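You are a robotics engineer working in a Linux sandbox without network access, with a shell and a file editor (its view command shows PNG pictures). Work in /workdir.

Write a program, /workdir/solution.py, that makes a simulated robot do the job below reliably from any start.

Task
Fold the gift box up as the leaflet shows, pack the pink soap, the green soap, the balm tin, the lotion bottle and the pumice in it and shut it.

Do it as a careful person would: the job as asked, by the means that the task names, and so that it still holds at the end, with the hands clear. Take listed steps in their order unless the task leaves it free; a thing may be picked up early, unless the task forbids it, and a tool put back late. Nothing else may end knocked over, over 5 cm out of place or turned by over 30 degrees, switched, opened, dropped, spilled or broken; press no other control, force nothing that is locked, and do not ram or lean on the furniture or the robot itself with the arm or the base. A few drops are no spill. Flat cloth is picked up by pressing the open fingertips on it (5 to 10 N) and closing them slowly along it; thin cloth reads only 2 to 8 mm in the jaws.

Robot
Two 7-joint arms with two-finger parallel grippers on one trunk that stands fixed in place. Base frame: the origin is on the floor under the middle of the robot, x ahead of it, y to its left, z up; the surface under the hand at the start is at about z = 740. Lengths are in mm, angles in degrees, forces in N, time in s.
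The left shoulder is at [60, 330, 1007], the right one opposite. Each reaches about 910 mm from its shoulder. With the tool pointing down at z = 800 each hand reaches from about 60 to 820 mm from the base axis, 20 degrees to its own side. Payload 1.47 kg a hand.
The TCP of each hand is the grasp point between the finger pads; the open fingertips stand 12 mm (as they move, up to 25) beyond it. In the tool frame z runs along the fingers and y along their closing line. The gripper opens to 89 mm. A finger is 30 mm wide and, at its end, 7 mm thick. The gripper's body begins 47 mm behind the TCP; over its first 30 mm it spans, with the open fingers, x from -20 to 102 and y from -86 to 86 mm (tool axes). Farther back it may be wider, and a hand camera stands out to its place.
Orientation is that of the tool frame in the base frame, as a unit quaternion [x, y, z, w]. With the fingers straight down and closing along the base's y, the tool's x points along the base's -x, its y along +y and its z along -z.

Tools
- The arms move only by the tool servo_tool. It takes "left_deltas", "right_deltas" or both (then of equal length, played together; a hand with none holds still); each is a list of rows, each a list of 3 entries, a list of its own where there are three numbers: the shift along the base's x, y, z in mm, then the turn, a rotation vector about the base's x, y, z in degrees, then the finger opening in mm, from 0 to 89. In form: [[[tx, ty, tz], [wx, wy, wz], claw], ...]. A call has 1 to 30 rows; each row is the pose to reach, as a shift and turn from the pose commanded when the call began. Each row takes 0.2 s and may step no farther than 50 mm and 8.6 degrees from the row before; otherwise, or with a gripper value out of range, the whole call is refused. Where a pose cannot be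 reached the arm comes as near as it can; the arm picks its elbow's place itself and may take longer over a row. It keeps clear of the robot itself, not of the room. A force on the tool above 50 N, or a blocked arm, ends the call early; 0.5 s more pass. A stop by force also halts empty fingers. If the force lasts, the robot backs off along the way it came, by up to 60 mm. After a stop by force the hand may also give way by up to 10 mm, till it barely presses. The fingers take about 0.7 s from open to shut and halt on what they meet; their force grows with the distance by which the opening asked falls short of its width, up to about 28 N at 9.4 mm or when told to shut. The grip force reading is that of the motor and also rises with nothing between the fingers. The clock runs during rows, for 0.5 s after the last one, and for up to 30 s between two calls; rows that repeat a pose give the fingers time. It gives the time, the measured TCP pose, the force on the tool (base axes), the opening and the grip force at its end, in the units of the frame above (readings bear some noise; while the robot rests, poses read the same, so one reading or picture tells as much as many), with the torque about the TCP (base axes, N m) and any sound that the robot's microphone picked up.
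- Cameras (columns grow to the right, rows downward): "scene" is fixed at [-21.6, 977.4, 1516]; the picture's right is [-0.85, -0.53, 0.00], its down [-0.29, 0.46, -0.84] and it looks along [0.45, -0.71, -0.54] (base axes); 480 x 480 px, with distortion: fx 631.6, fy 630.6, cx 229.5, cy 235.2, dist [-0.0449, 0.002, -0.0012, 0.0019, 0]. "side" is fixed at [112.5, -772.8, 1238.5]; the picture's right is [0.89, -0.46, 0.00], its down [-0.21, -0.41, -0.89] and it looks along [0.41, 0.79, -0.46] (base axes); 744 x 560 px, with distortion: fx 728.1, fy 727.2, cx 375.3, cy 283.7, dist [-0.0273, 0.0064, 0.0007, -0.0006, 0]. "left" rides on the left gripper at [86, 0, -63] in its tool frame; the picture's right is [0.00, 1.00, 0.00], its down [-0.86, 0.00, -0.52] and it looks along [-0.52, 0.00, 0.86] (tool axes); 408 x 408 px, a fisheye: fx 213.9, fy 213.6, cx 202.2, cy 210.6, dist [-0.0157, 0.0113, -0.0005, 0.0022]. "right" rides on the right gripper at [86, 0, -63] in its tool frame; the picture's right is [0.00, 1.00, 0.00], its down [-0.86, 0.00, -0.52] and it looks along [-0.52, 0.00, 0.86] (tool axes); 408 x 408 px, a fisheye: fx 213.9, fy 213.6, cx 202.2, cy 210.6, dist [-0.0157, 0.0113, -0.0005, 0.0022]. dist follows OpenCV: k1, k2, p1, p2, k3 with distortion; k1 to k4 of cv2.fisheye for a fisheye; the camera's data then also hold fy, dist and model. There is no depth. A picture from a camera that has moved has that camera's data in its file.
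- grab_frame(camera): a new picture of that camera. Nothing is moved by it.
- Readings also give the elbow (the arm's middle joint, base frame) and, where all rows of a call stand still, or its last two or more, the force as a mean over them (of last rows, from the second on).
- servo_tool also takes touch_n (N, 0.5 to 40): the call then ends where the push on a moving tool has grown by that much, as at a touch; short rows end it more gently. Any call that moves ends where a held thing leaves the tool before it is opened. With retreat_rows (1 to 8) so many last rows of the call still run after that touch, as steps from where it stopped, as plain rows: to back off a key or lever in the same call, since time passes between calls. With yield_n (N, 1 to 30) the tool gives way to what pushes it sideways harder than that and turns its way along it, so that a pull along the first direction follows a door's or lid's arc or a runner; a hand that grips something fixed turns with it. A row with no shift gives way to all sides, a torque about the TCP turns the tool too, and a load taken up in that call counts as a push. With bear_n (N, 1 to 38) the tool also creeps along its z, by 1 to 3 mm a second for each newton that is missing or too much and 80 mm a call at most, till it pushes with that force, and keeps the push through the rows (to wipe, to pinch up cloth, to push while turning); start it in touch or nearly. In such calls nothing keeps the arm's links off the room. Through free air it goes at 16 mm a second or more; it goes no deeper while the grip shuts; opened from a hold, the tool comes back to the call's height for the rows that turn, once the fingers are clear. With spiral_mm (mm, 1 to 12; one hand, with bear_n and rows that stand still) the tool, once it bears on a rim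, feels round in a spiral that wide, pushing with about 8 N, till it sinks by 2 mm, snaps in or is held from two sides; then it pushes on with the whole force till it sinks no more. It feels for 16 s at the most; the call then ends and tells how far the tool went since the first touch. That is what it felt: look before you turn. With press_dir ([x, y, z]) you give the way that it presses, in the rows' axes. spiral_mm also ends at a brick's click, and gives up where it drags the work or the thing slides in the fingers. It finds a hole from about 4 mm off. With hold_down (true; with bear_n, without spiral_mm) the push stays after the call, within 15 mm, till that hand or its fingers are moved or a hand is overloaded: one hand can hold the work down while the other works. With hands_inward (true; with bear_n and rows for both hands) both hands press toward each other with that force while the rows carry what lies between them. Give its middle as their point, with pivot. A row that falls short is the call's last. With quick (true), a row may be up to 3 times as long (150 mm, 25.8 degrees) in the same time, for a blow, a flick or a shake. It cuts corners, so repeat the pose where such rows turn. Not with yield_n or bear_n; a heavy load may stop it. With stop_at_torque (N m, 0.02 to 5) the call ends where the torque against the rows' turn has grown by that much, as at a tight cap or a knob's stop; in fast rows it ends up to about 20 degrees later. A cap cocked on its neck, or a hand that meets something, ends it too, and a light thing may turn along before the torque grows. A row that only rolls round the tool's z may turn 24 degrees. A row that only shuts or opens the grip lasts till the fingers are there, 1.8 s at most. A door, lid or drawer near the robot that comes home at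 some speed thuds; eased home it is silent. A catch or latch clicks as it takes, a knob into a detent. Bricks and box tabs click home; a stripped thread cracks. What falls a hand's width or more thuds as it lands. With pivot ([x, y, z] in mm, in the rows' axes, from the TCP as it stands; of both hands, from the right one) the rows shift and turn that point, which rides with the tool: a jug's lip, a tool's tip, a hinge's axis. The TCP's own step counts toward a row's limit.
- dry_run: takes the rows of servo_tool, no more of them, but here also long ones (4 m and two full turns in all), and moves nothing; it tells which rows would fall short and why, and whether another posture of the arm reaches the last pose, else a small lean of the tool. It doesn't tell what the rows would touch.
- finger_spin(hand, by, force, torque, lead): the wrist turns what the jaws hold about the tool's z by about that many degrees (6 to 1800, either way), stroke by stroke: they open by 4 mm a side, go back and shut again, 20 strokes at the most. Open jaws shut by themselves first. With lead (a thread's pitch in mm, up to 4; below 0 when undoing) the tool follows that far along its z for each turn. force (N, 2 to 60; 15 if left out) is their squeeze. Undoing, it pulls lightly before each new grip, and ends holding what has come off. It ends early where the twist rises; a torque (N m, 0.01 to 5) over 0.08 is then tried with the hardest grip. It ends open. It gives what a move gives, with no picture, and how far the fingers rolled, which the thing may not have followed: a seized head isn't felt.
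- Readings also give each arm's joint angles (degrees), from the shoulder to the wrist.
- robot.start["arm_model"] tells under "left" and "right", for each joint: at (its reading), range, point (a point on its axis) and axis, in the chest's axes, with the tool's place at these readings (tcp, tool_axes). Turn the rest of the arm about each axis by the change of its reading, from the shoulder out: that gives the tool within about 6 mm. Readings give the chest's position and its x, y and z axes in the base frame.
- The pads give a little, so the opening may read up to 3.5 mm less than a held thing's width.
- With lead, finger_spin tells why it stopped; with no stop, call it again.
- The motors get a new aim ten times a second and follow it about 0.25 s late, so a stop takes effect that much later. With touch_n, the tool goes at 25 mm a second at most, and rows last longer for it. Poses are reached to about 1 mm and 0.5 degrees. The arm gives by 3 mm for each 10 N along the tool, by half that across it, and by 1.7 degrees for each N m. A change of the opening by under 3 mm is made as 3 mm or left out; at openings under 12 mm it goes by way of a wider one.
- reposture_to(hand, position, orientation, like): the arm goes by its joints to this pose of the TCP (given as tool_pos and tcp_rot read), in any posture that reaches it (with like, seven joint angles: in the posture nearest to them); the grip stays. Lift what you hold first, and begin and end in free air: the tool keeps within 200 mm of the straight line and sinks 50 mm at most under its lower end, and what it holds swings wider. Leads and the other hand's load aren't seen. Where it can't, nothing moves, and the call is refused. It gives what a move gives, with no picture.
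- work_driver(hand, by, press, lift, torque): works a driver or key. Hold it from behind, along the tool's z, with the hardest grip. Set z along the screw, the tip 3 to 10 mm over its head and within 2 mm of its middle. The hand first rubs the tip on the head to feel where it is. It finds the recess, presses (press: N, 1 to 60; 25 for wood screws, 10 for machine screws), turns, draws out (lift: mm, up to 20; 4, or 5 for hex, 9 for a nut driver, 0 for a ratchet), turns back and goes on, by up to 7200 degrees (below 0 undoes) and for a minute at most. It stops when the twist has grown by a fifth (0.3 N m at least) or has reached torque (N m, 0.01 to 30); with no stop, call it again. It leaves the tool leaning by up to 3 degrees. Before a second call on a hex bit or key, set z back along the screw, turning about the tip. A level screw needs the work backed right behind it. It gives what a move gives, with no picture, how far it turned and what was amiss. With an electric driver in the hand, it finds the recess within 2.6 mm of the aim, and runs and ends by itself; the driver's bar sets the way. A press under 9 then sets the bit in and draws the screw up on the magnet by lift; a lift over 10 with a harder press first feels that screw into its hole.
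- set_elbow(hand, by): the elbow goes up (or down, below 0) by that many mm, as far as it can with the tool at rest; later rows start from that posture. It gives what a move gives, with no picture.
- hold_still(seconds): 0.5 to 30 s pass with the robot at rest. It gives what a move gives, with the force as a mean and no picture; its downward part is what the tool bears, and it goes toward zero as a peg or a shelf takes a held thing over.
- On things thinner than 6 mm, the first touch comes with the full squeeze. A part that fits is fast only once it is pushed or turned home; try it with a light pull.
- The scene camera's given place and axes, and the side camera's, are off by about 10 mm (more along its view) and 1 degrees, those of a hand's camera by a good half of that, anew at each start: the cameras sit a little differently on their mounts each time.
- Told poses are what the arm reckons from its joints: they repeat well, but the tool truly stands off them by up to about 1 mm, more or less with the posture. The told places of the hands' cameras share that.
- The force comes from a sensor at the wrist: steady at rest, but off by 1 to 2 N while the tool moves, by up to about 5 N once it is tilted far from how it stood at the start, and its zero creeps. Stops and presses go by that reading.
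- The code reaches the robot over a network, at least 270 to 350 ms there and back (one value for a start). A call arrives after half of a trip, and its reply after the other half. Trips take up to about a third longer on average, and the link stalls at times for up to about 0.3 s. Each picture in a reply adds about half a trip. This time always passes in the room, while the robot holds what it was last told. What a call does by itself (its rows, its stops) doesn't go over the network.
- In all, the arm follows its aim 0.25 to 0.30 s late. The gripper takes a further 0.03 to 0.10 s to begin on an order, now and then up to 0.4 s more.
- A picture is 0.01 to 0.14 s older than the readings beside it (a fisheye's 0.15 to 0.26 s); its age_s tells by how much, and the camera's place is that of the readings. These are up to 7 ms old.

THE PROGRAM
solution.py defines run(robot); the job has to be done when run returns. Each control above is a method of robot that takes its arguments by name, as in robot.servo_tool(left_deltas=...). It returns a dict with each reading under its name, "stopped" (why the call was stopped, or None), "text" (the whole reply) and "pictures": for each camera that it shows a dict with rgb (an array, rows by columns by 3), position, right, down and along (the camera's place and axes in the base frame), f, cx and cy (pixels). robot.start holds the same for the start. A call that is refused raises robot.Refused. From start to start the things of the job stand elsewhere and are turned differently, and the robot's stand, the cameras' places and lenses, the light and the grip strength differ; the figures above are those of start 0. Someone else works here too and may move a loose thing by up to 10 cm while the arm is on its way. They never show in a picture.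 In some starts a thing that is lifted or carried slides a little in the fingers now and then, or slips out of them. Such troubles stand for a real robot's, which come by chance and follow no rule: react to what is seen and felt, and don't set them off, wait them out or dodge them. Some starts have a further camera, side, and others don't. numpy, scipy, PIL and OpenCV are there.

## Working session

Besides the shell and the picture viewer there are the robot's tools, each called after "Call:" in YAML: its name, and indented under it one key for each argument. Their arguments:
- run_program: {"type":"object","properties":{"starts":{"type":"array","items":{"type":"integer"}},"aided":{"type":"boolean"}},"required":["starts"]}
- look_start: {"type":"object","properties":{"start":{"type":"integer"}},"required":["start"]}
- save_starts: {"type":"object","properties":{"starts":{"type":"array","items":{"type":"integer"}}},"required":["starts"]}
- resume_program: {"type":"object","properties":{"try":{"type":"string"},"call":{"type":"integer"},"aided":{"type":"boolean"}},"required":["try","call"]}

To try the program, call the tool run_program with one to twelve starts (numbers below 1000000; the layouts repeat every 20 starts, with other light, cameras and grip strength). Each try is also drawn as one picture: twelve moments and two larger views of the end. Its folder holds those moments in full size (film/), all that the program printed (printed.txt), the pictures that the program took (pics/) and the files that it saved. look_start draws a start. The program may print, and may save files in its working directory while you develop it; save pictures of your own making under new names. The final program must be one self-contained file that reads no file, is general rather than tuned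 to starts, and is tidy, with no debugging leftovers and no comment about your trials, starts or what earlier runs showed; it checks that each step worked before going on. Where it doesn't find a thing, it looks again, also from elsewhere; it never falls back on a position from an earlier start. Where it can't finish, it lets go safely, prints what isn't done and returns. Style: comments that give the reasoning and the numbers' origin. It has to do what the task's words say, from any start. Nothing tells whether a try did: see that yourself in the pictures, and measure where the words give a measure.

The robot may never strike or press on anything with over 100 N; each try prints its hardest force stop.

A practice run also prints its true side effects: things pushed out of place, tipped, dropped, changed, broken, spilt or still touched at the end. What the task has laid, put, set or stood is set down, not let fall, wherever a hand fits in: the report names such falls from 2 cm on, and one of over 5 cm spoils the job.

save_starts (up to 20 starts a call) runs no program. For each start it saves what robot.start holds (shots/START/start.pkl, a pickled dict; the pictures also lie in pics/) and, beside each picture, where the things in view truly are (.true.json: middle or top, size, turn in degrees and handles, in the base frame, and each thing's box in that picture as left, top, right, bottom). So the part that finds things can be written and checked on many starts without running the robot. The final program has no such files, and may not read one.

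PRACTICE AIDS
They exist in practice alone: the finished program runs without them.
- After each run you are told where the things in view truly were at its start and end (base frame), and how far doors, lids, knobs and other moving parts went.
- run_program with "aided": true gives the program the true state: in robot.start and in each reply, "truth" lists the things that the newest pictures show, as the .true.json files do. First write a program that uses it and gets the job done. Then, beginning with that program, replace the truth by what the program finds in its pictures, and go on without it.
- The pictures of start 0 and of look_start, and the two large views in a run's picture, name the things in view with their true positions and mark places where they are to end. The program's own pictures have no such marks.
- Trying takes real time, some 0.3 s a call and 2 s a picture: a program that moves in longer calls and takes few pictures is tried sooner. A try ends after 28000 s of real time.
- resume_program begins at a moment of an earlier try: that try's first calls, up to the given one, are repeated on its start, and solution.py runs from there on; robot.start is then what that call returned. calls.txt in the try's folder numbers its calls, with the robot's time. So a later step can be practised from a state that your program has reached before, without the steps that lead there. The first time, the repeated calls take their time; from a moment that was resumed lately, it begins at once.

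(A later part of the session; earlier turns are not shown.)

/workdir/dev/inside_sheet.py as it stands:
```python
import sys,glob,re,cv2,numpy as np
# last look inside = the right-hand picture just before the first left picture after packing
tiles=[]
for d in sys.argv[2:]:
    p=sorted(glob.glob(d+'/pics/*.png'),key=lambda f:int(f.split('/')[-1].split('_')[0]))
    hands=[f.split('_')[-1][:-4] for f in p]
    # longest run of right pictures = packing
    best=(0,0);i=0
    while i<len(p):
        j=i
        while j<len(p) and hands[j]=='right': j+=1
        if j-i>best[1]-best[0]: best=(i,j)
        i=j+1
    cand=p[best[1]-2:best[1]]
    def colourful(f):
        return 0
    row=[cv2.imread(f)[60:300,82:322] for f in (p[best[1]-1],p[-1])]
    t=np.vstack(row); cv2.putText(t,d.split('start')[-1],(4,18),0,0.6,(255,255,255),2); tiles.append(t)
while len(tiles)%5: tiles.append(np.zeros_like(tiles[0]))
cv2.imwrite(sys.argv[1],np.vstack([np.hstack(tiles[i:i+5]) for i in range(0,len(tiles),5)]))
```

Call:
run_program:
  starts: [160,161,162,163,164,165,166,167,168,169]

```text
start 160: the program ran to its end; ended at 1107 s after 537 calls; force stops 0; side effects: none; picture: runs/088_start160/film.png
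truly, at the start (base frame, mm): gift box middle [453.0, 130.0, 741.0], turned -54.0 degrees; pink soap middle [478.0, -309.0, 759.0], turned -30.0 degrees; gift box inside top [454.0, 131.0, 743.0], turned -54.0 degrees; green soap middle [622.0, -300.0, 759.0], turned -30.0 degrees; balm tin middle [579.0, -373.0, 758.0], turned -30.0 degrees; lotion bottle middle [522.0, -242.0, 759.0], turned -30.0 degrees; pumice middle [566.0, -176.0, 759.0], turned -30.0 degrees; gift box right front ear middle [444.0, -26.0, 741.0], turned to -0.0 degrees (shut 90.0, open 0.0); gift box right side middle [525.0, 33.0, 741.0], turned to 0.0 degrees (shut 90.0, open 0.0); gift box front wall middle [374.0, 72.0, 741.0], turned to -0.0 degrees (shut 90.0, open 0.0); gift box wall top middle [352.0, 55.0, 741.0], turned to -0.0 degrees (shut 90.0, open 0.0); gift box inner wall middle [330.0, 39.0, 741.0], turned to -0.0 degrees (shut 90.0, open 0.0); gift box right back ear middle [603.0, 91.0, 741.0], turned to 0.0 degrees (shut 90.0, open 0.0); gift box back wall middle [532.0, 188.0, 741.0], turned to -0.0 degrees (shut 90.0, open 0.0); gift box left front ear middle [301.0, 168.0, 741.0], turned to -0.0 degrees (shut 90.0, open 0.0); gift box left side middle [381.0, 227.0, 741.0], turned to 0.0 degrees (shut 90.0, open 0.0)
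truly, at the end (base frame, mm): gift box middle [399.0, 77.0, 741.0], turned -87.0 degrees; pink soap middle [374.0, 130.0, 753.0], turned 4.0 degrees; gift box inside top [401.0, 77.0, 743.0], turned -87.0 degrees; green soap middle [377.0, 77.0, 753.0], turned 3.0 degrees; balm tin middle [435.0, 131.0, 752.0], turned 93.0 degrees; lotion bottle middle [443.0, 46.0, 753.0], turned -86.0 degrees; pumice middle [385.0, 21.0, 753.0], turned 4.0 degrees; gift box right lid wing middle [406.0, -15.0, 770.0], turned to 87.7 degrees (shut 90.0, open 0.0); gift box left lid wing middle [395.0, 170.0, 770.0], turned to 87.7 degrees (shut 90.0, open 0.0); gift box right side middle [404.0, -20.0, 766.0], turned to 89.2 degrees (shut 90.0, open 0.0); gift box left side middle [393.0, 174.0, 766.0], turned to 89.3 degrees (shut 90.0, open 0.0); gift box left back ear middle [464.0, 151.0, 766.0], turned to 92.5 degrees (shut 90.0, open 0.0); gift box right back ear middle [472.0, 11.0, 766.0], turned to 93.3 degrees (shut 90.0, open 0.0); gift box lid middle [403.0, 77.0, 789.0], turned to 90.1 degrees (shut 90.0, open 0.0); gift box right front ear middle [332.0, 6.0, 766.0], turned to 89.6 degrees (shut 90.0, open 0.0); gift box back wall middle [473.0, 81.0, 766.0], turned to 90.6 degrees (shut 90.0, open 0.0)
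truly, parts that move: gift box right front ear turns from 90 (shut) to 0 (open) degrees: -0 at the start, -9.4 to 158.4 on the way, 89.6 at the end; gift box right side turns from 90 (shut) to 0 (open) degrees: 0 at the start, 0 to 139 on the way, 89.2 at the end; gift box front wall turns from 90 (shut) to 0 (open) degrees: -0 at the start, -0.1 to 90.6 on the way, 89.5 at the end; gift box wall top turns from 90 (shut) to 0 (open) degrees: -0 at the start, -0 to 83.5 on the way, 81.9 at the end; gift box inner wall turns from 90 (shut) to 0 (open) degrees: -0 at the start, -0 to 121.5 on the way, 97.2 at the end; gift box right back ear turns from 90 (shut) to 0 (open) degrees: 0 at the start, -9.4 to 165.8 on the way, 93.3 at the end; gift box back wall turns from 90 (shut) to 0 (open) degrees: -0 at the start, -0.2 to 90.6 on the way, 90.6 at the end; gift box left front ear turns from 90 (shut) to 0 (open) degrees: -0 at the start, -7.5 to 156.7 on the way, 89.6 at the end

start 161: the program ran to its end; ended at 1138 s after 552 calls; force stops 0; side effects: none; picture: runs/088_start161/film.png
truly, at the start (base frame, mm): gift box middle [415.0, 181.0, 741.0], turned -68.0 degrees; pink soap middle [388.0, -167.0, 759.0], turned -56.0 degrees; gift box inside top [416.0, 182.0, 743.0], turned -68.0 degrees; green soap middle [521.0, -222.0, 759.0], turned -56.0 degrees; balm tin middle [451.0, -270.0, 758.0], turned -56.0 degrees; lotion bottle middle [457.0, -127.0, 759.0], turned -56.0 degrees; pumice middle [526.0, -86.0, 759.0], turned -56.0 degrees; gift box right side middle [459.0, 69.0, 741.0], turned to 0.0 degrees (shut 90.0, open 0.0); gift box back wall middle [506.0, 217.0, 741.0], turned to -0.0 degrees (shut 90.0, open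 0.0); gift box front wall middle [323.0, 145.0, 741.0], turned to -0.0 degrees (shut 90.0, open 0.0); gift box right back ear middle [550.0, 105.0, 741.0], turned to 0.0 degrees (shut 90.0, open 0.0); gift box right front ear middle [366.0, 32.0, 741.0], turned to -0.0 degrees (shut 90.0, open 0.0); gift box wall top middle [298.0, 135.0, 741.0], turned to -0.0 degrees (shut 90.0, open 0.0); gift box left side middle [371.0, 293.0, 741.0], turned to 0.0 degrees (shut 90.0, open 0.0); gift box inner wall middle [273.0, 125.0, 741.0], turned to 0.0 degrees (shut 90.0, open 0.0); gift box fittings board middle [502.0, -175.0, 744.0], turned -56.0 degrees
truly, at the end (base frame, mm): gift box middle [349.0, 199.0, 741.0], turned -87.0 degrees; pink soap middle [323.0, 252.0, 753.0], turned 4.0 degrees; gift box inside top [350.0, 199.0, 743.0], turned -87.0 degrees; green soap middle [326.0, 199.0, 753.0], turned 3.0 degrees; balm tin middle [382.0, 253.0, 752.0], turned 52.0 degrees; lotion bottle middle [390.0, 167.0, 753.0], turned -87.0 degrees; pumice middle [331.0, 142.0, 753.0], turned 4.0 degrees; gift box right lid wing middle [355.0, 106.0, 770.0], turned to 87.7 degrees (shut 90.0, open 0.0); gift box left lid wing middle [345.0, 291.0, 770.0], turned to 87.7 degrees (shut 90.0, open 0.0); gift box right side middle [354.0, 102.0, 766.0], turned to 89.3 degrees (shut 90.0, open 0.0); gift box left side middle [343.0, 295.0, 766.0], turned to 89.4 degrees (shut 90.0, open 0.0); gift box left back ear middle [414.0, 272.0, 766.0], turned to 93.2 degrees (shut 90.0, open 0.0); gift box right back ear middle [421.0, 133.0, 766.0], turned to 93.4 degrees (shut 90.0, open 0.0); gift box lid middle [353.0, 199.0, 788.0], turned to 90.2 degrees (shut 90.0, open 0.0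); gift box right front ear middle [281.0, 127.0, 766.0], turned to 89.6 degrees (shut 90.0, open 0.0); gift box left front ear middle [274.0, 262.0, 766.0], turned to 89.6 degrees (shut 90.0, open 0.0)
truly, parts that move: gift box right side turns from 90 (shut) to 0 (open) degrees: 0 at the start, 0 to 139.3 on the way, 89.3 at the end; gift box back wall turns from 90 (shut) to 0 (open) degrees: -0 at the start, -0.2 to 90.6 on the way, 90.6 at the end; gift box front wall turns from 90 (shut) to 0 (open) degrees: -0 at the start, -0 to 90.7 on the way, 89.5 at the end; gift box right back ear turns from 90 (shut) to 0 (open) degrees: 0 at the start, -10 to 163.5 on the way, 93.4 at the end; gift box right front ear turns from 90 (shut) to 0 (open) degrees: -0 at the start, -10 to 156.8 on the way, 89.6 at the end; gift box wall top turns from 90 (shut) to 0 (open) degrees: -0 at the start, -0 to 83.3 on the way, 81.6 at the end; gift box left side turns from 90 (shut) to 0 (open) degrees: 0 at the start, 0 to 140 on the way, 89.4 at the end; gift box inner wall turns from 90 (shut) to 0 (open) degrees: 0 at the start, 0 to 123.9 on the way, 97.5 at the end
trying again: the pink soap is no longer where it was seen

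start 162: the program ran to its end; ended at 1109 s after 514 calls; force stops 0; side effects: none; picture: runs/088_start162/film.png
truly, at the start (base frame, mm): gift box middle [433.0, 160.0, 741.0], turned -115.0 degrees; pink soap middle [545.0, -208.0, 759.0], turned 173.0 degrees; gift box inside top [435.0, 159.0, 743.0], turned -115.0 degrees; green soap middle [416.0, -273.0, 759.0], turned 173.0 degrees; balm tin middle [426.0, -188.0, 758.0], turned 173.0 degrees; lotion bottle middle [530.0, -287.0, 759.0], turned 173.0 degrees; pumice middle [515.0, -365.0, 759.0], turned 173.0 degrees; gift box right back ear middle [471.0, 9.0, 741.0], turned to 0.0 degrees (shut 90.0, open 0.0); gift box back wall middle [522.0, 118.0, 741.0], turned to -0.0 degrees (shut 90.0, open 0.0); gift box right side middle [382.0, 51.0, 741.0], turned to 0.0 degrees (shut 90.0, open 0.0); gift box fittings board middle [464.0, -289.0, 744.0], turned 173.0 degrees; gift box right lid wing middle [562.0, -22.0, 741.0], turned to 0.0 degrees (shut 90.0, open 0.0); gift box lid middle [606.0, 79.0, 741.0], turned to 0.0 degrees (shut 90.0, open 0.0); gift box front wall middle [344.0, 202.0, 741.0], turned to -0.0 degrees (shut 90.0, open 0.0); gift box right front ear middle [292.0, 93.0, 741.0], turned to -0.0 degrees (shut 90.0, open 0.0); gift box left back ear middle [573.0, 228.0, 741.0], turned to 0.0 degrees (shut 90.0, open 0.0)
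truly, at the end (base frame, mm): gift box middle [360.0, 134.0, 741.0], turned -86.0 degrees; pink soap middle [335.0, 189.0, 753.0], turned 4.0 degrees; gift box inside top [362.0, 134.0, 743.0], turned -86.0 degrees; green soap middle [339.0, 134.0, 753.0], turned 4.0 degrees; balm tin middle [394.0, 189.0, 752.0], turned -77.0 degrees; lotion bottle middle [405.0, 104.0, 753.0], turned -86.0 degrees; pumice middle [345.0, 78.0, 753.0], turned 5.0 degrees; gift box right lid wing middle [369.0, 42.0, 770.0], turned to 87.7 degrees (shut 90.0, open 0.0); gift box right side middle [367.0, 37.0, 766.0], turned to 89.3 degrees (shut 90.0, open 0.0); gift box left lid wing middle [354.0, 227.0, 770.0], turned to 87.7 degrees (shut 90.0, open 0.0); gift box left side middle [352.0, 230.0, 766.0], turned to 89.3 degrees (shut 90.0, open 0.0); gift box left back ear middle [423.0, 209.0, 766.0], turned to 93.2 degrees (shut 90.0, open 0.0); gift box right back ear middle [434.0, 70.0, 766.0], turned to 93.0 degrees (shut 90.0, open 0.0); gift box lid middle [364.0, 134.0, 788.0], turned to 90.2 degrees (shut 90.0, open 0.0); gift box right front ear middle [294.0, 61.0, 766.0], turned to 89.6 degrees (shut 90.0, open 0.0); gift box back wall middle [433.0, 140.0, 766.0], turned to 90.6 degrees (shut 90.0, open 0.0)
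truly, parts that move: gift box right back ear turns from 90 (shut) to 0 (open) degrees: 0 at the start, -10.2 to 161 on the way, 93 at the end; gift box back wall turns from 90 (shut) to 0 (open) degrees: -0 at the start, -0.3 to 90.6 on the way, 90.6 at the end; gift box right side turns from 90 (shut) to 0 (open) degrees: 0 at the start, 0 to 139.4 on the way, 89.3 at the end; gift box right lid wing turns from 90 (shut) to 0 (open) degrees: 0 at the start, 0 to 93.9 on the way, 87.7 at the end; gift box lid turns from 90 (shut) to 0 (open) degrees: 0 at the start, -0.2 to 90.2 on the way, 90.2 at the end; gift box front wall turns from 90 (shut) to 0 (open) degrees: -0 at the start, -0.1 to 90.7 on the way, 89.5 at the end; gift box right front ear turns from 90 (shut) to 0 (open) degrees: -0 at the start, -10.2 to 157.5 on the way, 89.6 at the end; gift box left back ear turns from 90 (shut) to 0 (open) degrees: 0 at the start, -9.6 to 163.1 on the way, 93.2 at the end

start 163: the program ran to its end; ended at 1164 s after 546 calls; force stops 0; side effects: none; picture: runs/088_start163/film.png
truly, at the start (base frame, mm): gift box middle [479.0, 242.0, 741.0], turned -57.0 degrees; pink soap middle [599.0, -132.0, 759.0], turned 110.0 degrees; gift box inside top [480.0, 243.0, 743.0], turned -57.0 degrees; green soap middle [484.0, -45.0, 759.0], turned 110.0 degrees; balm tin middle [564.0, -17.0, 758.0], turned 110.0 degrees; lotion bottle middle [522.0, -154.0, 759.0], turned 110.0 degrees; pumice middle [445.0, -176.0, 759.0], turned 110.0 degrees; gift box fittings board middle [491.0, -96.0, 744.0], turned 110.0 degrees; gift box front wall middle [397.0, 188.0, 741.0], turned to -0.0 degrees (shut 90.0, open 0.0); gift box back wall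 middle [561.0, 296.0, 741.0], turned to -0.0 degrees (shut 90.0, open 0.0); gift box left side middle [412.0, 343.0, 741.0], turned to 0.0 degrees (shut 90.0, open 0.0); gift box wall top middle [374.0, 173.0, 741.0], turned to -0.0 degrees (shut 90.0, open 0.0); gift box right side middle [545.0, 142.0, 741.0], turned to 0.0 degrees (shut 90.0, open 0.0); gift box left back ear middle [494.0, 397.0, 741.0], turned to 0.0 degrees (shut 90.0, open 0.0); gift box left front ear middle [329.0, 288.0, 741.0], turned to -0.0 degrees (shut 90.0, open 0.0); gift box inner wall middle [352.0, 158.0, 741.0], turned to -0.0 degrees (shut 90.0, open 0.0)
truly, at the end (base frame, mm): gift box middle [352.0, 205.0, 741.0], turned -85.0 degrees; pink soap middle [326.0, 261.0, 753.0], turned -175.0 degrees; gift box inside top [354.0, 205.0, 743.0], turned -85.0 degrees; green soap middle [328.0, 206.0, 753.0], turned -178.0 degrees; balm tin middle [384.0, 261.0, 752.0], turned -156.0 degrees; lotion bottle middle [393.0, 189.0, 753.0], turned 94.0 degrees; pumice middle [337.0, 150.0, 753.0], turned -176.0 degrees; gift box right lid wing middle [361.0, 113.0, 771.0], turned to 87.6 degrees (shut 90.0, open 0.0); gift box right side middle [360.0, 108.0, 766.0], turned to 89.2 degrees (shut 90.0, open 0.0); gift box left lid wing middle [346.0, 298.0, 771.0], turned to 87.7 degrees (shut 90.0, open 0.0); gift box left side middle [345.0, 301.0, 766.0], turned to 89.4 degrees (shut 90.0, open 0.0); gift box left back ear middle [415.0, 280.0, 766.0], turned to 94.9 degrees (shut 90.0, open 0.0); gift box right back ear middle [426.0, 141.0, 766.0], turned to 94.8 degrees (shut 90.0, open 0.0); gift box lid middle [357.0, 205.0, 789.0], turned to 89.6 degrees (shut 90.0, open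 0.0); gift box right front ear middle [287.0, 132.0, 766.0], turned to 89.6 degrees (shut 90.0, open 0.0); gift box back wall middle [426.0, 211.0, 766.0], turned to 90.7 degrees (shut 90.0, open 0.0)
truly, parts that move: gift box front wall turns from 90 (shut) to 0 (open) degrees: -0 at the start, -0.1 to 90.7 on the way, 89.5 at the end; gift box back wall turns from 90 (shut) to 0 (open) degrees: -0 at the start, -0.2 to 90.7 on the way, 90.7 at the end; gift box left side turns from 90 (shut) to 0 (open) degrees: 0 at the start, 0 to 138.2 on the way, 89.4 at the end; gift box wall top turns from 90 (shut) to 0 (open) degrees: -0 at the start, -0 to 82.6 on the way, 81.2 at the end; gift box right side turns from 90 (shut) to 0 (open) degrees: 0 at the start, 0 to 138.9 on the way, 89.2 at the end; gift box left back ear turns from 90 (shut) to 0 (open) degrees: 0 at the start, -8.3 to 165.8 on the way, 94.9 at the end; gift box left front ear turns from 90 (shut) to 0 (open) degrees: -0 at the start, -8.3 to 159.6 on the way, 89.6 at the end; gift box inner wall turns from 90 (shut) to 0 (open) degrees: -0 at the start, -0 to 123.7 on the way, 97.9 at the end
trying again: the lotion bottle is no longer where it was seen

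start 164: the program ran to its end; ended at 1218 s after 567 calls; force stops 0; side effects: none; picture: runs/088_start164/film.png
truly, at the start (base frame, mm): gift box middle [478.0, 228.0, 741.0], turned -66.0 degrees; pink soap middle [414.0, -244.0, 759.0], turned -46.0 degrees; gift box inside top [480.0, 229.0, 743.0], turned -66.0 degrees; green soap middle [555.0, -274.0, 759.0], turned -46.0 degrees; balm tin middle [495.0, -333.0, 758.0], turned -46.0 degrees; lotion bottle middle [475.0, -192.0, 759.0], turned -46.0 degrees; pumice middle [536.0, -139.0, 759.0], turned -46.0 degrees; gift box front wall middle [389.0, 188.0, 741.0], turned to -0.0 degrees (shut 90.0, open 0.0); gift box wall top middle [364.0, 177.0, 741.0], turned to -0.0 degrees (shut 90.0, open 0.0); gift box right front ear middle [437.0, 77.0, 741.0], turned to -0.0 degrees (shut 90.0, open 0.0); gift box inner wall middle [339.0, 165.0, 741.0], turned to -0.0 degrees (shut 90.0, open 0.0); gift box right side middle [528.0, 118.0, 741.0], turned to 0.0 degrees (shut 90.0, open 0.0); gift box fittings board middle [528.0, -231.0, 744.0], turned -46.0 degrees; gift box left front ear middle [338.0, 297.0, 741.0], turned to -0.0 degrees (shut 90.0, open 0.0); gift box back wall middle [568.0, 269.0, 741.0], turned to -0.0 degrees (shut 90.0, open 0.0); gift box left side middle [429.0, 338.0, 741.0], turned to 0.0 degrees (shut 90.0, open 0.0)
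truly, at the end (base frame, mm): gift box middle [401.0, 137.0, 741.0], turned -86.0 degrees; pink soap middle [375.0, 193.0, 753.0], turned 4.0 degrees; gift box inside top [403.0, 137.0, 743.0], turned -86.0 degrees; green soap middle [380.0, 138.0, 753.0], turned 4.0 degrees; balm tin middle [433.0, 191.0, 752.0], turned 79.0 degrees; lotion bottle middle [442.0, 105.0, 753.0], turned -86.0 degrees; pumice middle [387.0, 82.0, 753.0], turned 3.0 degrees; gift box right lid wing middle [409.0, 45.0, 771.0], turned to 87.7 degrees (shut 90.0, open 0.0); gift box left lid wing middle [397.0, 230.0, 771.0], turned to 87.7 degrees (shut 90.0, open 0.0); gift box right side middle [407.0, 41.0, 766.0], turned to 89.2 degrees (shut 90.0, open 0.0); gift box left side middle [395.0, 234.0, 766.0], turned to 89.3 degrees (shut 90.0, open 0.0); gift box left back ear middle [467.0, 211.0, 766.0], turned to 92.2 degrees (shut 90.0, open 0.0); gift box right back ear middle [474.0, 72.0, 766.0], turned to 93.6 degrees (shut 90.0, open 0.0); gift box lid middle [406.0, 138.0, 789.0], turned to 89.9 degrees (shut 90.0, open 0.0); gift box right front ear middle [335.0, 65.0, 766.0], turned to 89.6 degrees (shut 90.0, open 0.0); gift box back wall middle [475.0, 142.0, 766.0], turned to 90.6 degrees (shut 90.0, open 0.0)
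truly, parts that move: gift box front wall turns from 90 (shut) to 0 (open) degrees: -0 at the start, -0.1 to 90.7 on the way, 89.5 at the end; gift box wall top turns from 90 (shut) to 0 (open) degrees: -0 at the start, -0 to 80.3 on the way, 78.1 at the end; gift box right front ear turns from 90 (shut) to 0 (open) degrees: -0 at the start, -9.5 to 153.7 on the way, 89.6 at the end; gift box inner wall turns from 90 (shut) to 0 (open) degrees: -0 at the start, -0 to 125.9 on the way, 100.8 at the end; gift box right side turns from 90 (shut) to 0 (open) degrees: 0 at the start, 0 to 139.1 on the way, 89.2 at the end; gift box left front ear turns from 90 (shut) to 0 (open) degrees: -0 at the start, -9.8 to 155.8 on the way, 89.6 at the end; gift box back wall turns from 90 (shut) to 0 (open) degrees: -0 at the start, -0.2 to 90.6 on the way, 90.6 at the end; gift box left side turns from 90 (shut) to 0 (open) degrees: 0 at the start, 0 to 139.1 on the way, 89.3 at the end
trying again: the green soap is no longer where it was seen

start 165: the program ran to its end; ended at 1335 s after 629 calls; force stops 0; side effects: none; picture: runs/088_start165/film.png
truly, at the start (base frame, mm): gift box middle [371.0, 322.0, 741.0], turned -73.0 degrees; pink soap middle [462.0, -200.0, 759.0], turned 24.0 degrees; gift box inside top [372.0, 322.0, 743.0], turned -73.0 degrees; green soap middle [540.0, -79.0, 759.0], turned 24.0 degrees; balm tin middle [574.0, -156.0, 758.0], turned 24.0 degrees; lotion bottle middle [435.0, -125.0, 759.0], turned 24.0 degrees; pumice middle [407.0, -50.0, 759.0], turned 24.0 degrees; gift box right side middle [407.0, 206.0, 741.0], turned to 0.0 degrees (shut 90.0, open 0.0); gift box right back ear middle [500.0,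 236.0, 741.0], turned to 0.0 degrees (shut 90.0, open 0.0); gift box right front ear middle [311.0, 177.0, 741.0], turned to -0.0 degrees (shut 90.0, open 0.0); gift box fittings board middle [490.0, -90.0, 744.0], turned 24.0 degrees; gift box back wall middle [464.0, 351.0, 741.0], turned to -0.0 degrees (shut 90.0, open 0.0); gift box front wall middle [277.0, 292.0, 741.0], turned to -0.0 degrees (shut 90.0, open 0.0); gift box right lid wing middle [589.0, 275.0, 741.0], turned to 0.0 degrees (shut 90.0, open 0.0); gift box wall top middle [251.0, 284.0, 741.0], turned to -0.0 degrees (shut 90.0, open 0.0); gift box inner wall middle [225.0, 276.0, 741.0], turned to -0.0 degrees (shut 90.0, open 0.0)
truly, at the end (base frame, mm): gift box middle [349.0, 200.0, 741.0], turned -87.0 degrees; pink soap middle [325.0, 254.0, 753.0], turned -176.0 degrees; gift box inside top [351.0, 200.0, 743.0], turned -87.0 degrees; green soap middle [330.0, 200.0, 753.0], turned -177.0 degrees; balm tin middle [384.0, 254.0, 752.0], turned 132.0 degrees; lotion bottle middle [394.0, 168.0, 753.0], turned -87.0 degrees; pumice middle [335.0, 143.0, 753.0], turned 3.0 degrees; gift box right lid wing middle [356.0, 107.0, 770.0], turned to 87.7 degrees (shut 90.0, open 0.0); gift box left lid wing middle [346.0, 292.0, 770.0], turned to 87.7 degrees (shut 90.0, open 0.0); gift box right side middle [355.0, 103.0, 766.0], turned to 89.3 degrees (shut 90.0, open 0.0); gift box left side middle [344.0, 296.0, 766.0], turned to 89.3 degrees (shut 90.0, open 0.0); gift box left back ear middle [414.0, 273.0, 766.0], turned to 93.8 degrees (shut 90.0, open 0.0); gift box right back ear middle [422.0, 134.0, 766.0], turned to 93.8 degrees (shut 90.0, open 0.0); gift box lid middle [354.0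, 200.0, 789.0], turned to 90.2 degrees (shut 90.0, open 0.0); gift box right front ear middle [282.0, 128.0, 766.0], turned to 89.6 degrees (shut 90.0, open 0.0); gift box back wall middle [423.0, 204.0, 766.0], turned to 90.6 degrees (shut 90.0, open 0.0)
truly, parts that move: gift box right side turns from 90 (shut) to 0 (open) degrees: 0 at the start, 0 to 139.2 on the way, 89.3 at the end; gift box right back ear turns from 90 (shut) to 0 (open) degrees: 0 at the start, -9.8 to 163.8 on the way, 93.8 at the end; gift box right front ear turns from 90 (shut) to 0 (open) degrees: -0 at the start, -9.8 to 157.8 on the way, 89.6 at the end; gift box back wall turns from 90 (shut) to 0 (open) degrees: -0 at the start, -0.4 to 90.6 on the way, 90.6 at the end; gift box front wall turns from 90 (shut) to 0 (open) degrees: -0 at the start, -0.1 to 90.6 on the way, 89.5 at the end; gift box right lid wing turns from 90 (shut) to 0 (open) degrees: 0 at the start, 0 to 93.6 on the way, 87.7 at the end; gift box wall top turns from 90 (shut) to 0 (open) degrees: -0 at the start, -0 to 81.8 on the way, 80 at the end; gift box inner wall turns from 90 (shut) to 0 (open) degrees: -0 at the start, -0 to 121.2 on the way, 99 at the end
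trying again: the pink soap did not go down into its place
trying again: the fingers met something beside the lotion bottle
trying again: stopped in row 16 (right hand): the held thing left the tool; the commanded pose is now the measured one

start 166: the program ran to its end; ended at 1102 s after 527 calls; force stops 0; side effects: none; picture: runs/088_start166/film.png
truly, at the start (base frame, mm): gift box middle [478.0, 248.0, 741.0], turned -86.0 degrees; pink soap middle [527.0, -84.0, 759.0], turned 160.0 degrees; gift box inside top [479.0, 248.0, 743.0], turned -86.0 degrees; green soap middle [387.0, -119.0, 759.0], turned 160.0 degrees; balm tin middle [416.0, -39.0, 758.0], turned 160.0 degrees; lotion bottle middle [496.0, -158.0, 759.0], turned 160.0 degrees; pumice middle [464.0, -231.0, 759.0], turned 160.0 degrees; gift box fittings board middle [431.0, -145.0, 744.0], turned 160.0 degrees; gift box right front ear middle [385.0, 122.0, 741.0], turned to -0.0 degrees (shut 90.0, open 0.0); gift box wall top middle [352.0, 241.0, 741.0], turned to -0.0 degrees (shut 90.0, open 0.0); gift box front wall middle [380.0, 242.0, 741.0], turned to -0.0 degrees (shut 90.0, open 0.0); gift box inner wall middle [325.0, 239.0, 741.0], turned to -0.0 degrees (shut 90.0, open 0.0); gift box right side middle [485.0, 128.0, 741.0], turned to 0.0 degrees (shut 90.0, open 0.0); gift box right back ear middle [583.0, 134.0, 741.0], turned to 0.0 degrees (shut 90.0, open 0.0); gift box left front ear middle [371.0, 362.0, 741.0], turned to -0.0 degrees (shut 90.0, open 0.0); gift box back wall middle [576.0, 254.0, 741.0], turned to -0.0 degrees (shut 90.0, open 0.0)
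truly, at the end (base frame, mm): gift box middle [339.0, 183.0, 741.0], turned -85.0 degrees; pink soap middle [312.0, 239.0, 753.0], turned -174.0 degrees; gift box inside top [341.0, 183.0, 743.0], turned -85.0 degrees; green soap middle [318.0, 185.0, 753.0], turned -175.0 degrees; balm tin middle [372.0, 240.0, 752.0], turned -119.0 degrees; lotion bottle middle [380.0, 172.0, 753.0], turned 95.0 degrees; pumice middle [324.0, 130.0, 753.0], turned -175.0 degrees; gift box right lid wing middle [349.0, 91.0, 771.0], turned to 87.7 degrees (shut 90.0, open 0.0); gift box right side middle [348.0, 87.0, 766.0], turned to 89.2 degrees (shut 90.0, open 0.0); gift box left lid wing middle [332.0, 276.0, 771.0], turned to 87.7 degrees (shut 90.0, open 0.0); gift box left back ear middle [402.0, 259.0, 766.0], turned to 93.6 degrees (shut 90.0, open 0.0); gift box left side middle [330.0, 280.0, 766.0], turned to 89.2 degrees (shut 90.0, open 0.0); gift box right back ear middle [414.0, 120.0, 766.0], turned to 93.7 degrees (shut 90.0, open 0.0); gift box lid middle [343.0, 184.0, 789.0], turned to 89.9 degrees (shut 90.0, open 0.0); gift box right front ear middle [274.0, 110.0, 766.0], turned to 89.6 degrees (shut 90.0, open 0.0); gift box back wall middle [413.0, 190.0, 766.0], turned to 90.6 degrees (shut 90.0, open 0.0)
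truly, parts that move: gift box right front ear turns from 90 (shut) to 0 (open) degrees: -0 at the start, -10.4 to 156.6 on the way, 89.6 at the end; gift box wall top turns from 90 (shut) to 0 (open) degrees: -0 at the start, -0 to 80.5 on the way, 78.7 at the end; gift box front wall turns from 90 (shut) to 0 (open) degrees: -0 at the start, -0.1 to 90.7 on the way, 89.5 at the end; gift box inner wall turns from 90 (shut) to 0 (open) degrees: -0 at the start, -0 to 126.6 on the way, 100.2 at the end; gift box right side turns from 90 (shut) to 0 (open) degrees: 0 at the start, 0 to 139.5 on the way, 89.2 at the end; gift box right back ear turns from 90 (shut) to 0 (open) degrees: 0 at the start, -10.4 to 163.7 on the way, 93.7 at the end; gift box left front ear turns from 90 (shut) to 0 (open) degrees: -0 at the start, -9 to 159.9 on the way, 89.6 at the end; gift box back wall turns from 90 (shut) to 0 (open) degrees: -0 at the start, -0.3 to 90.6 on the way, 90.6 at the end
trying again: a pose was out of reach

start 167: the program ran to its end; ended at 1168 s after 545 calls; force stops 0; side effects: none; picture: runs/088_start167/film.png
truly, at the start (base frame, mm): gift box middle [484.0, 152.0, 741.0], turned -110.0 degrees; pink soap middle [591.0, -130.0, 759.0], turned 179.0 degrees; gift box inside top [486.0, 152.0, 743.0], turned -110.0 degrees; green soap middle [470.0, -208.0, 759.0], turned 179.0 degrees; balm tin middle [472.0, -123.0, 758.0], turned 179.0 degrees; lotion bottle middle [585.0, -209.0, 759.0], turned 179.0 degrees; pumice middle [579.0, -289.0, 759.0], turned 179.0 degrees; gift box right side middle [443.0, 39.0, 741.0], turned to 0.0 degrees (shut 90.0, open 0.0); gift box front wall middle [392.0, 185.0, 741.0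], turned to -0.0 degrees (shut 90.0, open 0.0); gift box right front ear middle [349.0, 73.0, 741.0], turned to -0.0 degrees (shut 90.0, open 0.0); gift box wall top middle [366.0, 195.0, 741.0], turned to -0.0 degrees (shut 90.0, open 0.0); gift box back wall middle [576.0, 119.0, 741.0], turned to -0.0 degrees (shut 90.0, open 0.0); gift box right back ear middle [535.0, 6.0, 741.0], turned to 0.0 degrees (shut 90.0, open 0.0); gift box inner wall middle [341.0, 204.0, 741.0], turned to -0.0 degrees (shut 90.0, open 0.0); gift box left side middle [525.0, 266.0, 741.0], turned to 0.0 degrees (shut 90.0, open 0.0); gift box left front ear middle [431.0, 299.0, 741.0], turned to -0.0 degrees (shut 90.0, open 0.0)
truly, at the end (base frame, mm): gift box middle [450.0, 130.0, 741.0], turned -97.0 degrees; pink soap middle [439.0, 192.0, 753.0], turned -7.0 degrees; gift box inside top [451.0, 130.0, 743.0], turned -97.0 degrees; green soap middle [433.0, 137.0, 753.0], turned -8.0 degrees; balm tin middle [494.0, 178.0, 752.0], turned -99.0 degrees; lotion bottle middle [487.0, 92.0, 753.0], turned -98.0 degrees; pumice middle [426.0, 81.0, 753.0], turned -7.0 degrees; gift box left lid wing middle [463.0, 222.0, 771.0], turned to 87.7 degrees (shut 90.0, open 0.0); gift box left side middle [462.0, 226.0, 766.0], turned to 89.2 degrees (shut 90.0, open 0.0); gift box right lid wing middle [439.0, 38.0, 771.0], turned to 87.7 degrees (shut 90.0, open 0.0); gift box right back ear middle [508.0, 52.0, 766.0], turned to 95.0 degrees (shut 90.0, open 0.0); gift box right side middle [437.0, 34.0, 766.0], turned to 89.2 degrees (shut 90.0, open 0.0); gift box left back ear middle [527.0, 190.0, 766.0], turned to 93.8 degrees (shut 90.0, open 0.0); gift box lid middle [454.0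, 129.0, 789.0], turned to 89.9 degrees (shut 90.0, open 0.0); gift box left front ear middle [388.0, 206.0, 766.0], turned to 89.6 degrees (shut 90.0, open 0.0); gift box back wall middle [523.0, 120.0, 766.0], turned to 90.6 degrees (shut 90.0, open 0.0)
truly, parts that move: gift box right side turns from 90 (shut) to 0 (open) degrees: 0 at the start, 0 to 138.9 on the way, 89.2 at the end; gift box front wall turns from 90 (shut) to 0 (open) degrees: -0 at the start, -0.1 to 90.7 on the way, 89.5 at the end; gift box right front ear turns from 90 (shut) to 0 (open) degrees: -0 at the start, -9.1 to 160.4 on the way, 89.6 at the end; gift box wall top turns from 90 (shut) to 0 (open) degrees: -0 at the start, -0 to 82 on the way, 80 at the end; gift box back wall turns from 90 (shut) to 0 (open) degrees: -0 at the start, -0.2 to 90.6 on the way, 90.6 at the end; gift box right back ear turns from 90 (shut) to 0 (open) degrees: 0 at the start, -9 to 166.2 on the way, 95 at the end; gift box inner wall turns from 90 (shut) to 0 (open) degrees: -0 at the start, -0 to 125.5 on the way, 99 at the end; gift box left side turns from 90 (shut) to 0 (open) degrees: 0 at the start, 0 to 139.4 on the way, 89.2 at the end

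start 168: the program ran to its end; ended at 1098 s after 521 calls; force stops 0; side effects: none; picture: runs/088_start168/film.png
truly, at the start (base frame, mm): gift box middle [421.0, 260.0, 741.0], turned -81.0 degrees; pink soap middle [443.0, -287.0, 759.0], turned 54.0 degrees; gift box inside top [423.0, 260.0, 743.0], turned -81.0 degrees; green soap middle [448.0, -143.0, 759.0], turned 54.0 degrees; balm tin middle [517.0, -192.0, 758.0], turned 54.0 degrees; lotion bottle middle [381.0, -236.0, 759.0], turned 54.0 degrees; pumice middle [319.0, -185.0, 759.0], turned 54.0 degrees; gift box right side middle [440.0, 141.0, 741.0], turned to 0.0 degrees (shut 90.0, open 0.0); gift box right back ear middle [536.0, 156.0, 741.0], turned to 0.0 degrees (shut 90.0, open 0.0); gift box right front ear middle [341.0, 126.0, 741.0], turned to -0.0 degrees (shut 90.0, open 0.0); gift box fittings board middle [411.0, -177.0, 744.0], turned 54.0 degrees; gift box front wall middle [324.0, 245.0, 741.0], turned to -0.0 degrees (shut 90.0, open 0.0); gift box back wall middle [518.0, 275.0, 741.0], turned to -0.0 degrees (shut 90.0, open 0.0); gift box wall top middle [297.0, 241.0, 741.0], turned to -0.0 degrees (shut 90.0, open 0.0); gift box inner wall middle [270.0, 237.0, 741.0], turned to -0.0 degrees (shut 90.0, open 0.0); gift box right lid wing middle [630.0, 181.0, 741.0], turned to 0.0 degrees (shut 90.0, open 0.0)
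truly, at the end (base frame, mm): gift box middle [332.0, 179.0, 741.0], turned -86.0 degrees; pink soap middle [306.0, 235.0, 753.0], turned -177.0 degrees; gift box inside top [334.0, 179.0, 743.0], turned -86.0 degrees; green soap middle [311.0, 180.0, 753.0], turned -177.0 degrees; balm tin middle [364.0, 234.0, 752.0], turned 168.0 degrees; lotion bottle middle [374.0, 167.0, 753.0], turned 93.0 degrees; pumice middle [317.0, 125.0, 753.0], turned -177.0 degrees; gift box right lid wing middle [340.0, 87.0, 771.0], turned to 87.7 degrees (shut 90.0, open 0.0); gift box left lid wing middle [327.0, 272.0, 771.0], turned to 87.7 degrees (shut 90.0, open 0.0); gift box right side middle [338.0, 83.0, 766.0], turned to 89.2 degrees (shut 90.0, open 0.0); gift box left side middle [326.0, 276.0, 766.0], turned to 89.2 degrees (shut 90.0, open 0.0); gift box left back ear middle [395.0, 254.0, 766.0], turned to 95.2 degrees (shut 90.0, open 0.0); gift box right back ear middle [405.0, 114.0, 766.0], turned to 94.9 degrees (shut 90.0, open 0.0); gift box lid middle [336.0, 180.0, 789.0], turned to 89.8 degrees (shut 90.0, open 0.0); gift box right front ear middle [266.0, 107.0, 766.0], turned to 89.6 degrees (shut 90.0, open 0.0); gift box back wall middle [406.0, 184.0, 766.0], turned to 90.7 degrees (shut 90.0, open 0.0)
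truly, parts that move: gift box right side turns from 90 (shut) to 0 (open) degrees: 0 at the start, 0 to 139.2 on the way, 89.2 at the end; gift box right back ear turns from 90 (shut) to 0 (open) degrees: 0 at the start, -9.7 to 164.7 on the way, 94.9 at the end; gift box right front ear turns from 90 (shut) to 0 (open) degrees: -0 at the start, -9.7 to 158.3 on the way, 89.6 at the end; gift box front wall turns from 90 (shut) to 0 (open) degrees: -0 at the start, -0.1 to 90.6 on the way, 89.5 at the end; gift box back wall turns from 90 (shut) to 0 (open) degrees: -0 at the start, -0.2 to 90.7 on the way, 90.7 at the end; gift box wall top turns from 90 (shut) to 0 (open) degrees: -0 at the start, -0 to 80.1 on the way, 78.2 at the end; gift box inner wall turns from 90 (shut) to 0 (open) degrees: -0 at the start, -0 to 121.2 on the way, 100.7 at the end; gift box right lid wing turns from 90 (shut) to 0 (open) degrees: 0 at the start, 0 to 94.1 on the way, 87.7 at the end

start 169: the program ran to its end; ended at 1133 s after 528 calls; force stops 0; side effects: none; picture: runs/088_start169/film.png
truly, at the start (base frame, mm): gift box middle [348.0, 236.0, 741.0], turned -42.0 degrees; pink soap middle [302.0, -280.0, 759.0], turned -38.0 degrees; gift box inside top [349.0, 237.0, 743.0], turned -42.0 degrees; green soap middle [446.0, -290.0, 759.0], turned -38.0 degrees; balm tin middle [394.0, -357.0, 758.0], turned -38.0 degrees; lotion bottle middle [355.0, -220.0, 759.0], turned -38.0 degrees; pumice middle [408.0, -160.0, 759.0], turned -38.0 degrees; gift box right front ear middle [370.0, 81.0, 741.0], turned to -0.0 degrees (shut 90.0, open 0.0); gift box right side middle [437.0, 155.0, 741.0], turned to 0.0 degrees (shut 90.0,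 open 0.0); gift box fittings board middle [412.0, -252.0, 744.0], turned -38.0 degrees; gift box right back ear middle [503.0, 227.0, 741.0], turned to 0.0 degrees (shut 90.0, open 0.0); gift box front wall middle [282.0, 163.0, 741.0], turned to -0.0 degrees (shut 90.0, open 0.0); gift box wall top middle [264.0, 143.0, 741.0], turned to -0.0 degrees (shut 90.0, open 0.0); gift box inner wall middle [245.0, 123.0, 741.0], turned to -0.0 degrees (shut 90.0, open 0.0); gift box back wall middle [414.0, 309.0, 741.0], turned to -0.0 degrees (shut 90.0, open 0.0); gift box right lid wing middle [561.0, 305.0, 741.0], turned to 0.0 degrees (shut 90.0, open 0.0)
truly, at the end (base frame, mm): gift box middle [308.0, 176.0, 741.0], turned -86.0 degrees; pink soap middle [282.0, 230.0, 753.0], turned 4.0 degrees; gift box inside top [310.0, 176.0, 743.0], turned -86.0 degrees; green soap middle [285.0, 176.0, 753.0], turned 3.0 degrees; balm tin middle [342.0, 231.0, 752.0], turned 86.0 degrees; lotion bottle middle [351.0, 145.0, 753.0], turned -86.0 degrees; pumice middle [292.0, 120.0, 753.0], turned 4.0 degrees; gift box right lid wing middle [316.0, 83.0, 771.0], turned to 87.6 degrees (shut 90.0, open 0.0); gift box left lid wing middle [303.0, 268.0, 771.0], turned to 87.6 degrees (shut 90.0, open 0.0); gift box right side middle [314.0, 79.0, 766.0], turned to 89.2 degrees (shut 90.0, open 0.0); gift box left side middle [301.0, 272.0, 766.0], turned to 89.1 degrees (shut 90.0, open 0.0); gift box left back ear middle [373.0, 250.0, 766.0], turned to 91.4 degrees (shut 90.0, open 0.0); gift box right back ear middle [381.0, 110.0, 766.0], turned to 94.0 degrees (shut 90.0, open 0.0); gift box lid middle [312.0, 176.0, 789.0], turned to 89.6 degrees (shut 90.0, open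 0.0); gift box right front ear middle [242.0, 103.0, 766.0], turned to 89.6 degrees (shut 90.0, open 0.0); gift box back wall middle [382.0, 181.0, 766.0], turned to 90.5 degrees (shut 90.0, open 0.0)
truly, parts that move: gift box right front ear turns from 90 (shut) to 0 (open) degrees: -0 at the start, -10.4 to 158.4 on the way, 89.6 at the end; gift box right side turns from 90 (shut) to 0 (open) degrees: 0 at the start, 0 to 139.5 on the way, 89.2 at the end; gift box right back ear turns from 90 (shut) to 0 (open) degrees: 0 at the start, -10.3 to 164.3 on the way, 94 at the end; gift box front wall turns from 90 (shut) to 0 (open) degrees: -0 at the start, -0.1 to 90.7 on the way, 89.5 at the end; gift box wall top turns from 90 (shut) to 0 (open) degrees: -0 at the start, -0 to 82 on the way, 80 at the end; gift box inner wall turns from 90 (shut) to 0 (open) degrees: -0 at the start, -0 to 135.7 on the way, 99 at the end; gift box back wall turns from 90 (shut) to 0 (open) degrees: -0 at the start, -0.2 to 90.5 on the way, 90.5 at the end; gift box right lid wing turns from 90 (shut) to 0 (open) degrees: 0 at the start, 0 to 93.2 on the way, 87.6 at the end
```

```bash
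cd /workdir; python3 dev/inside_sheet.py m.png runs/088_start16*
```

```text
(no output)
```

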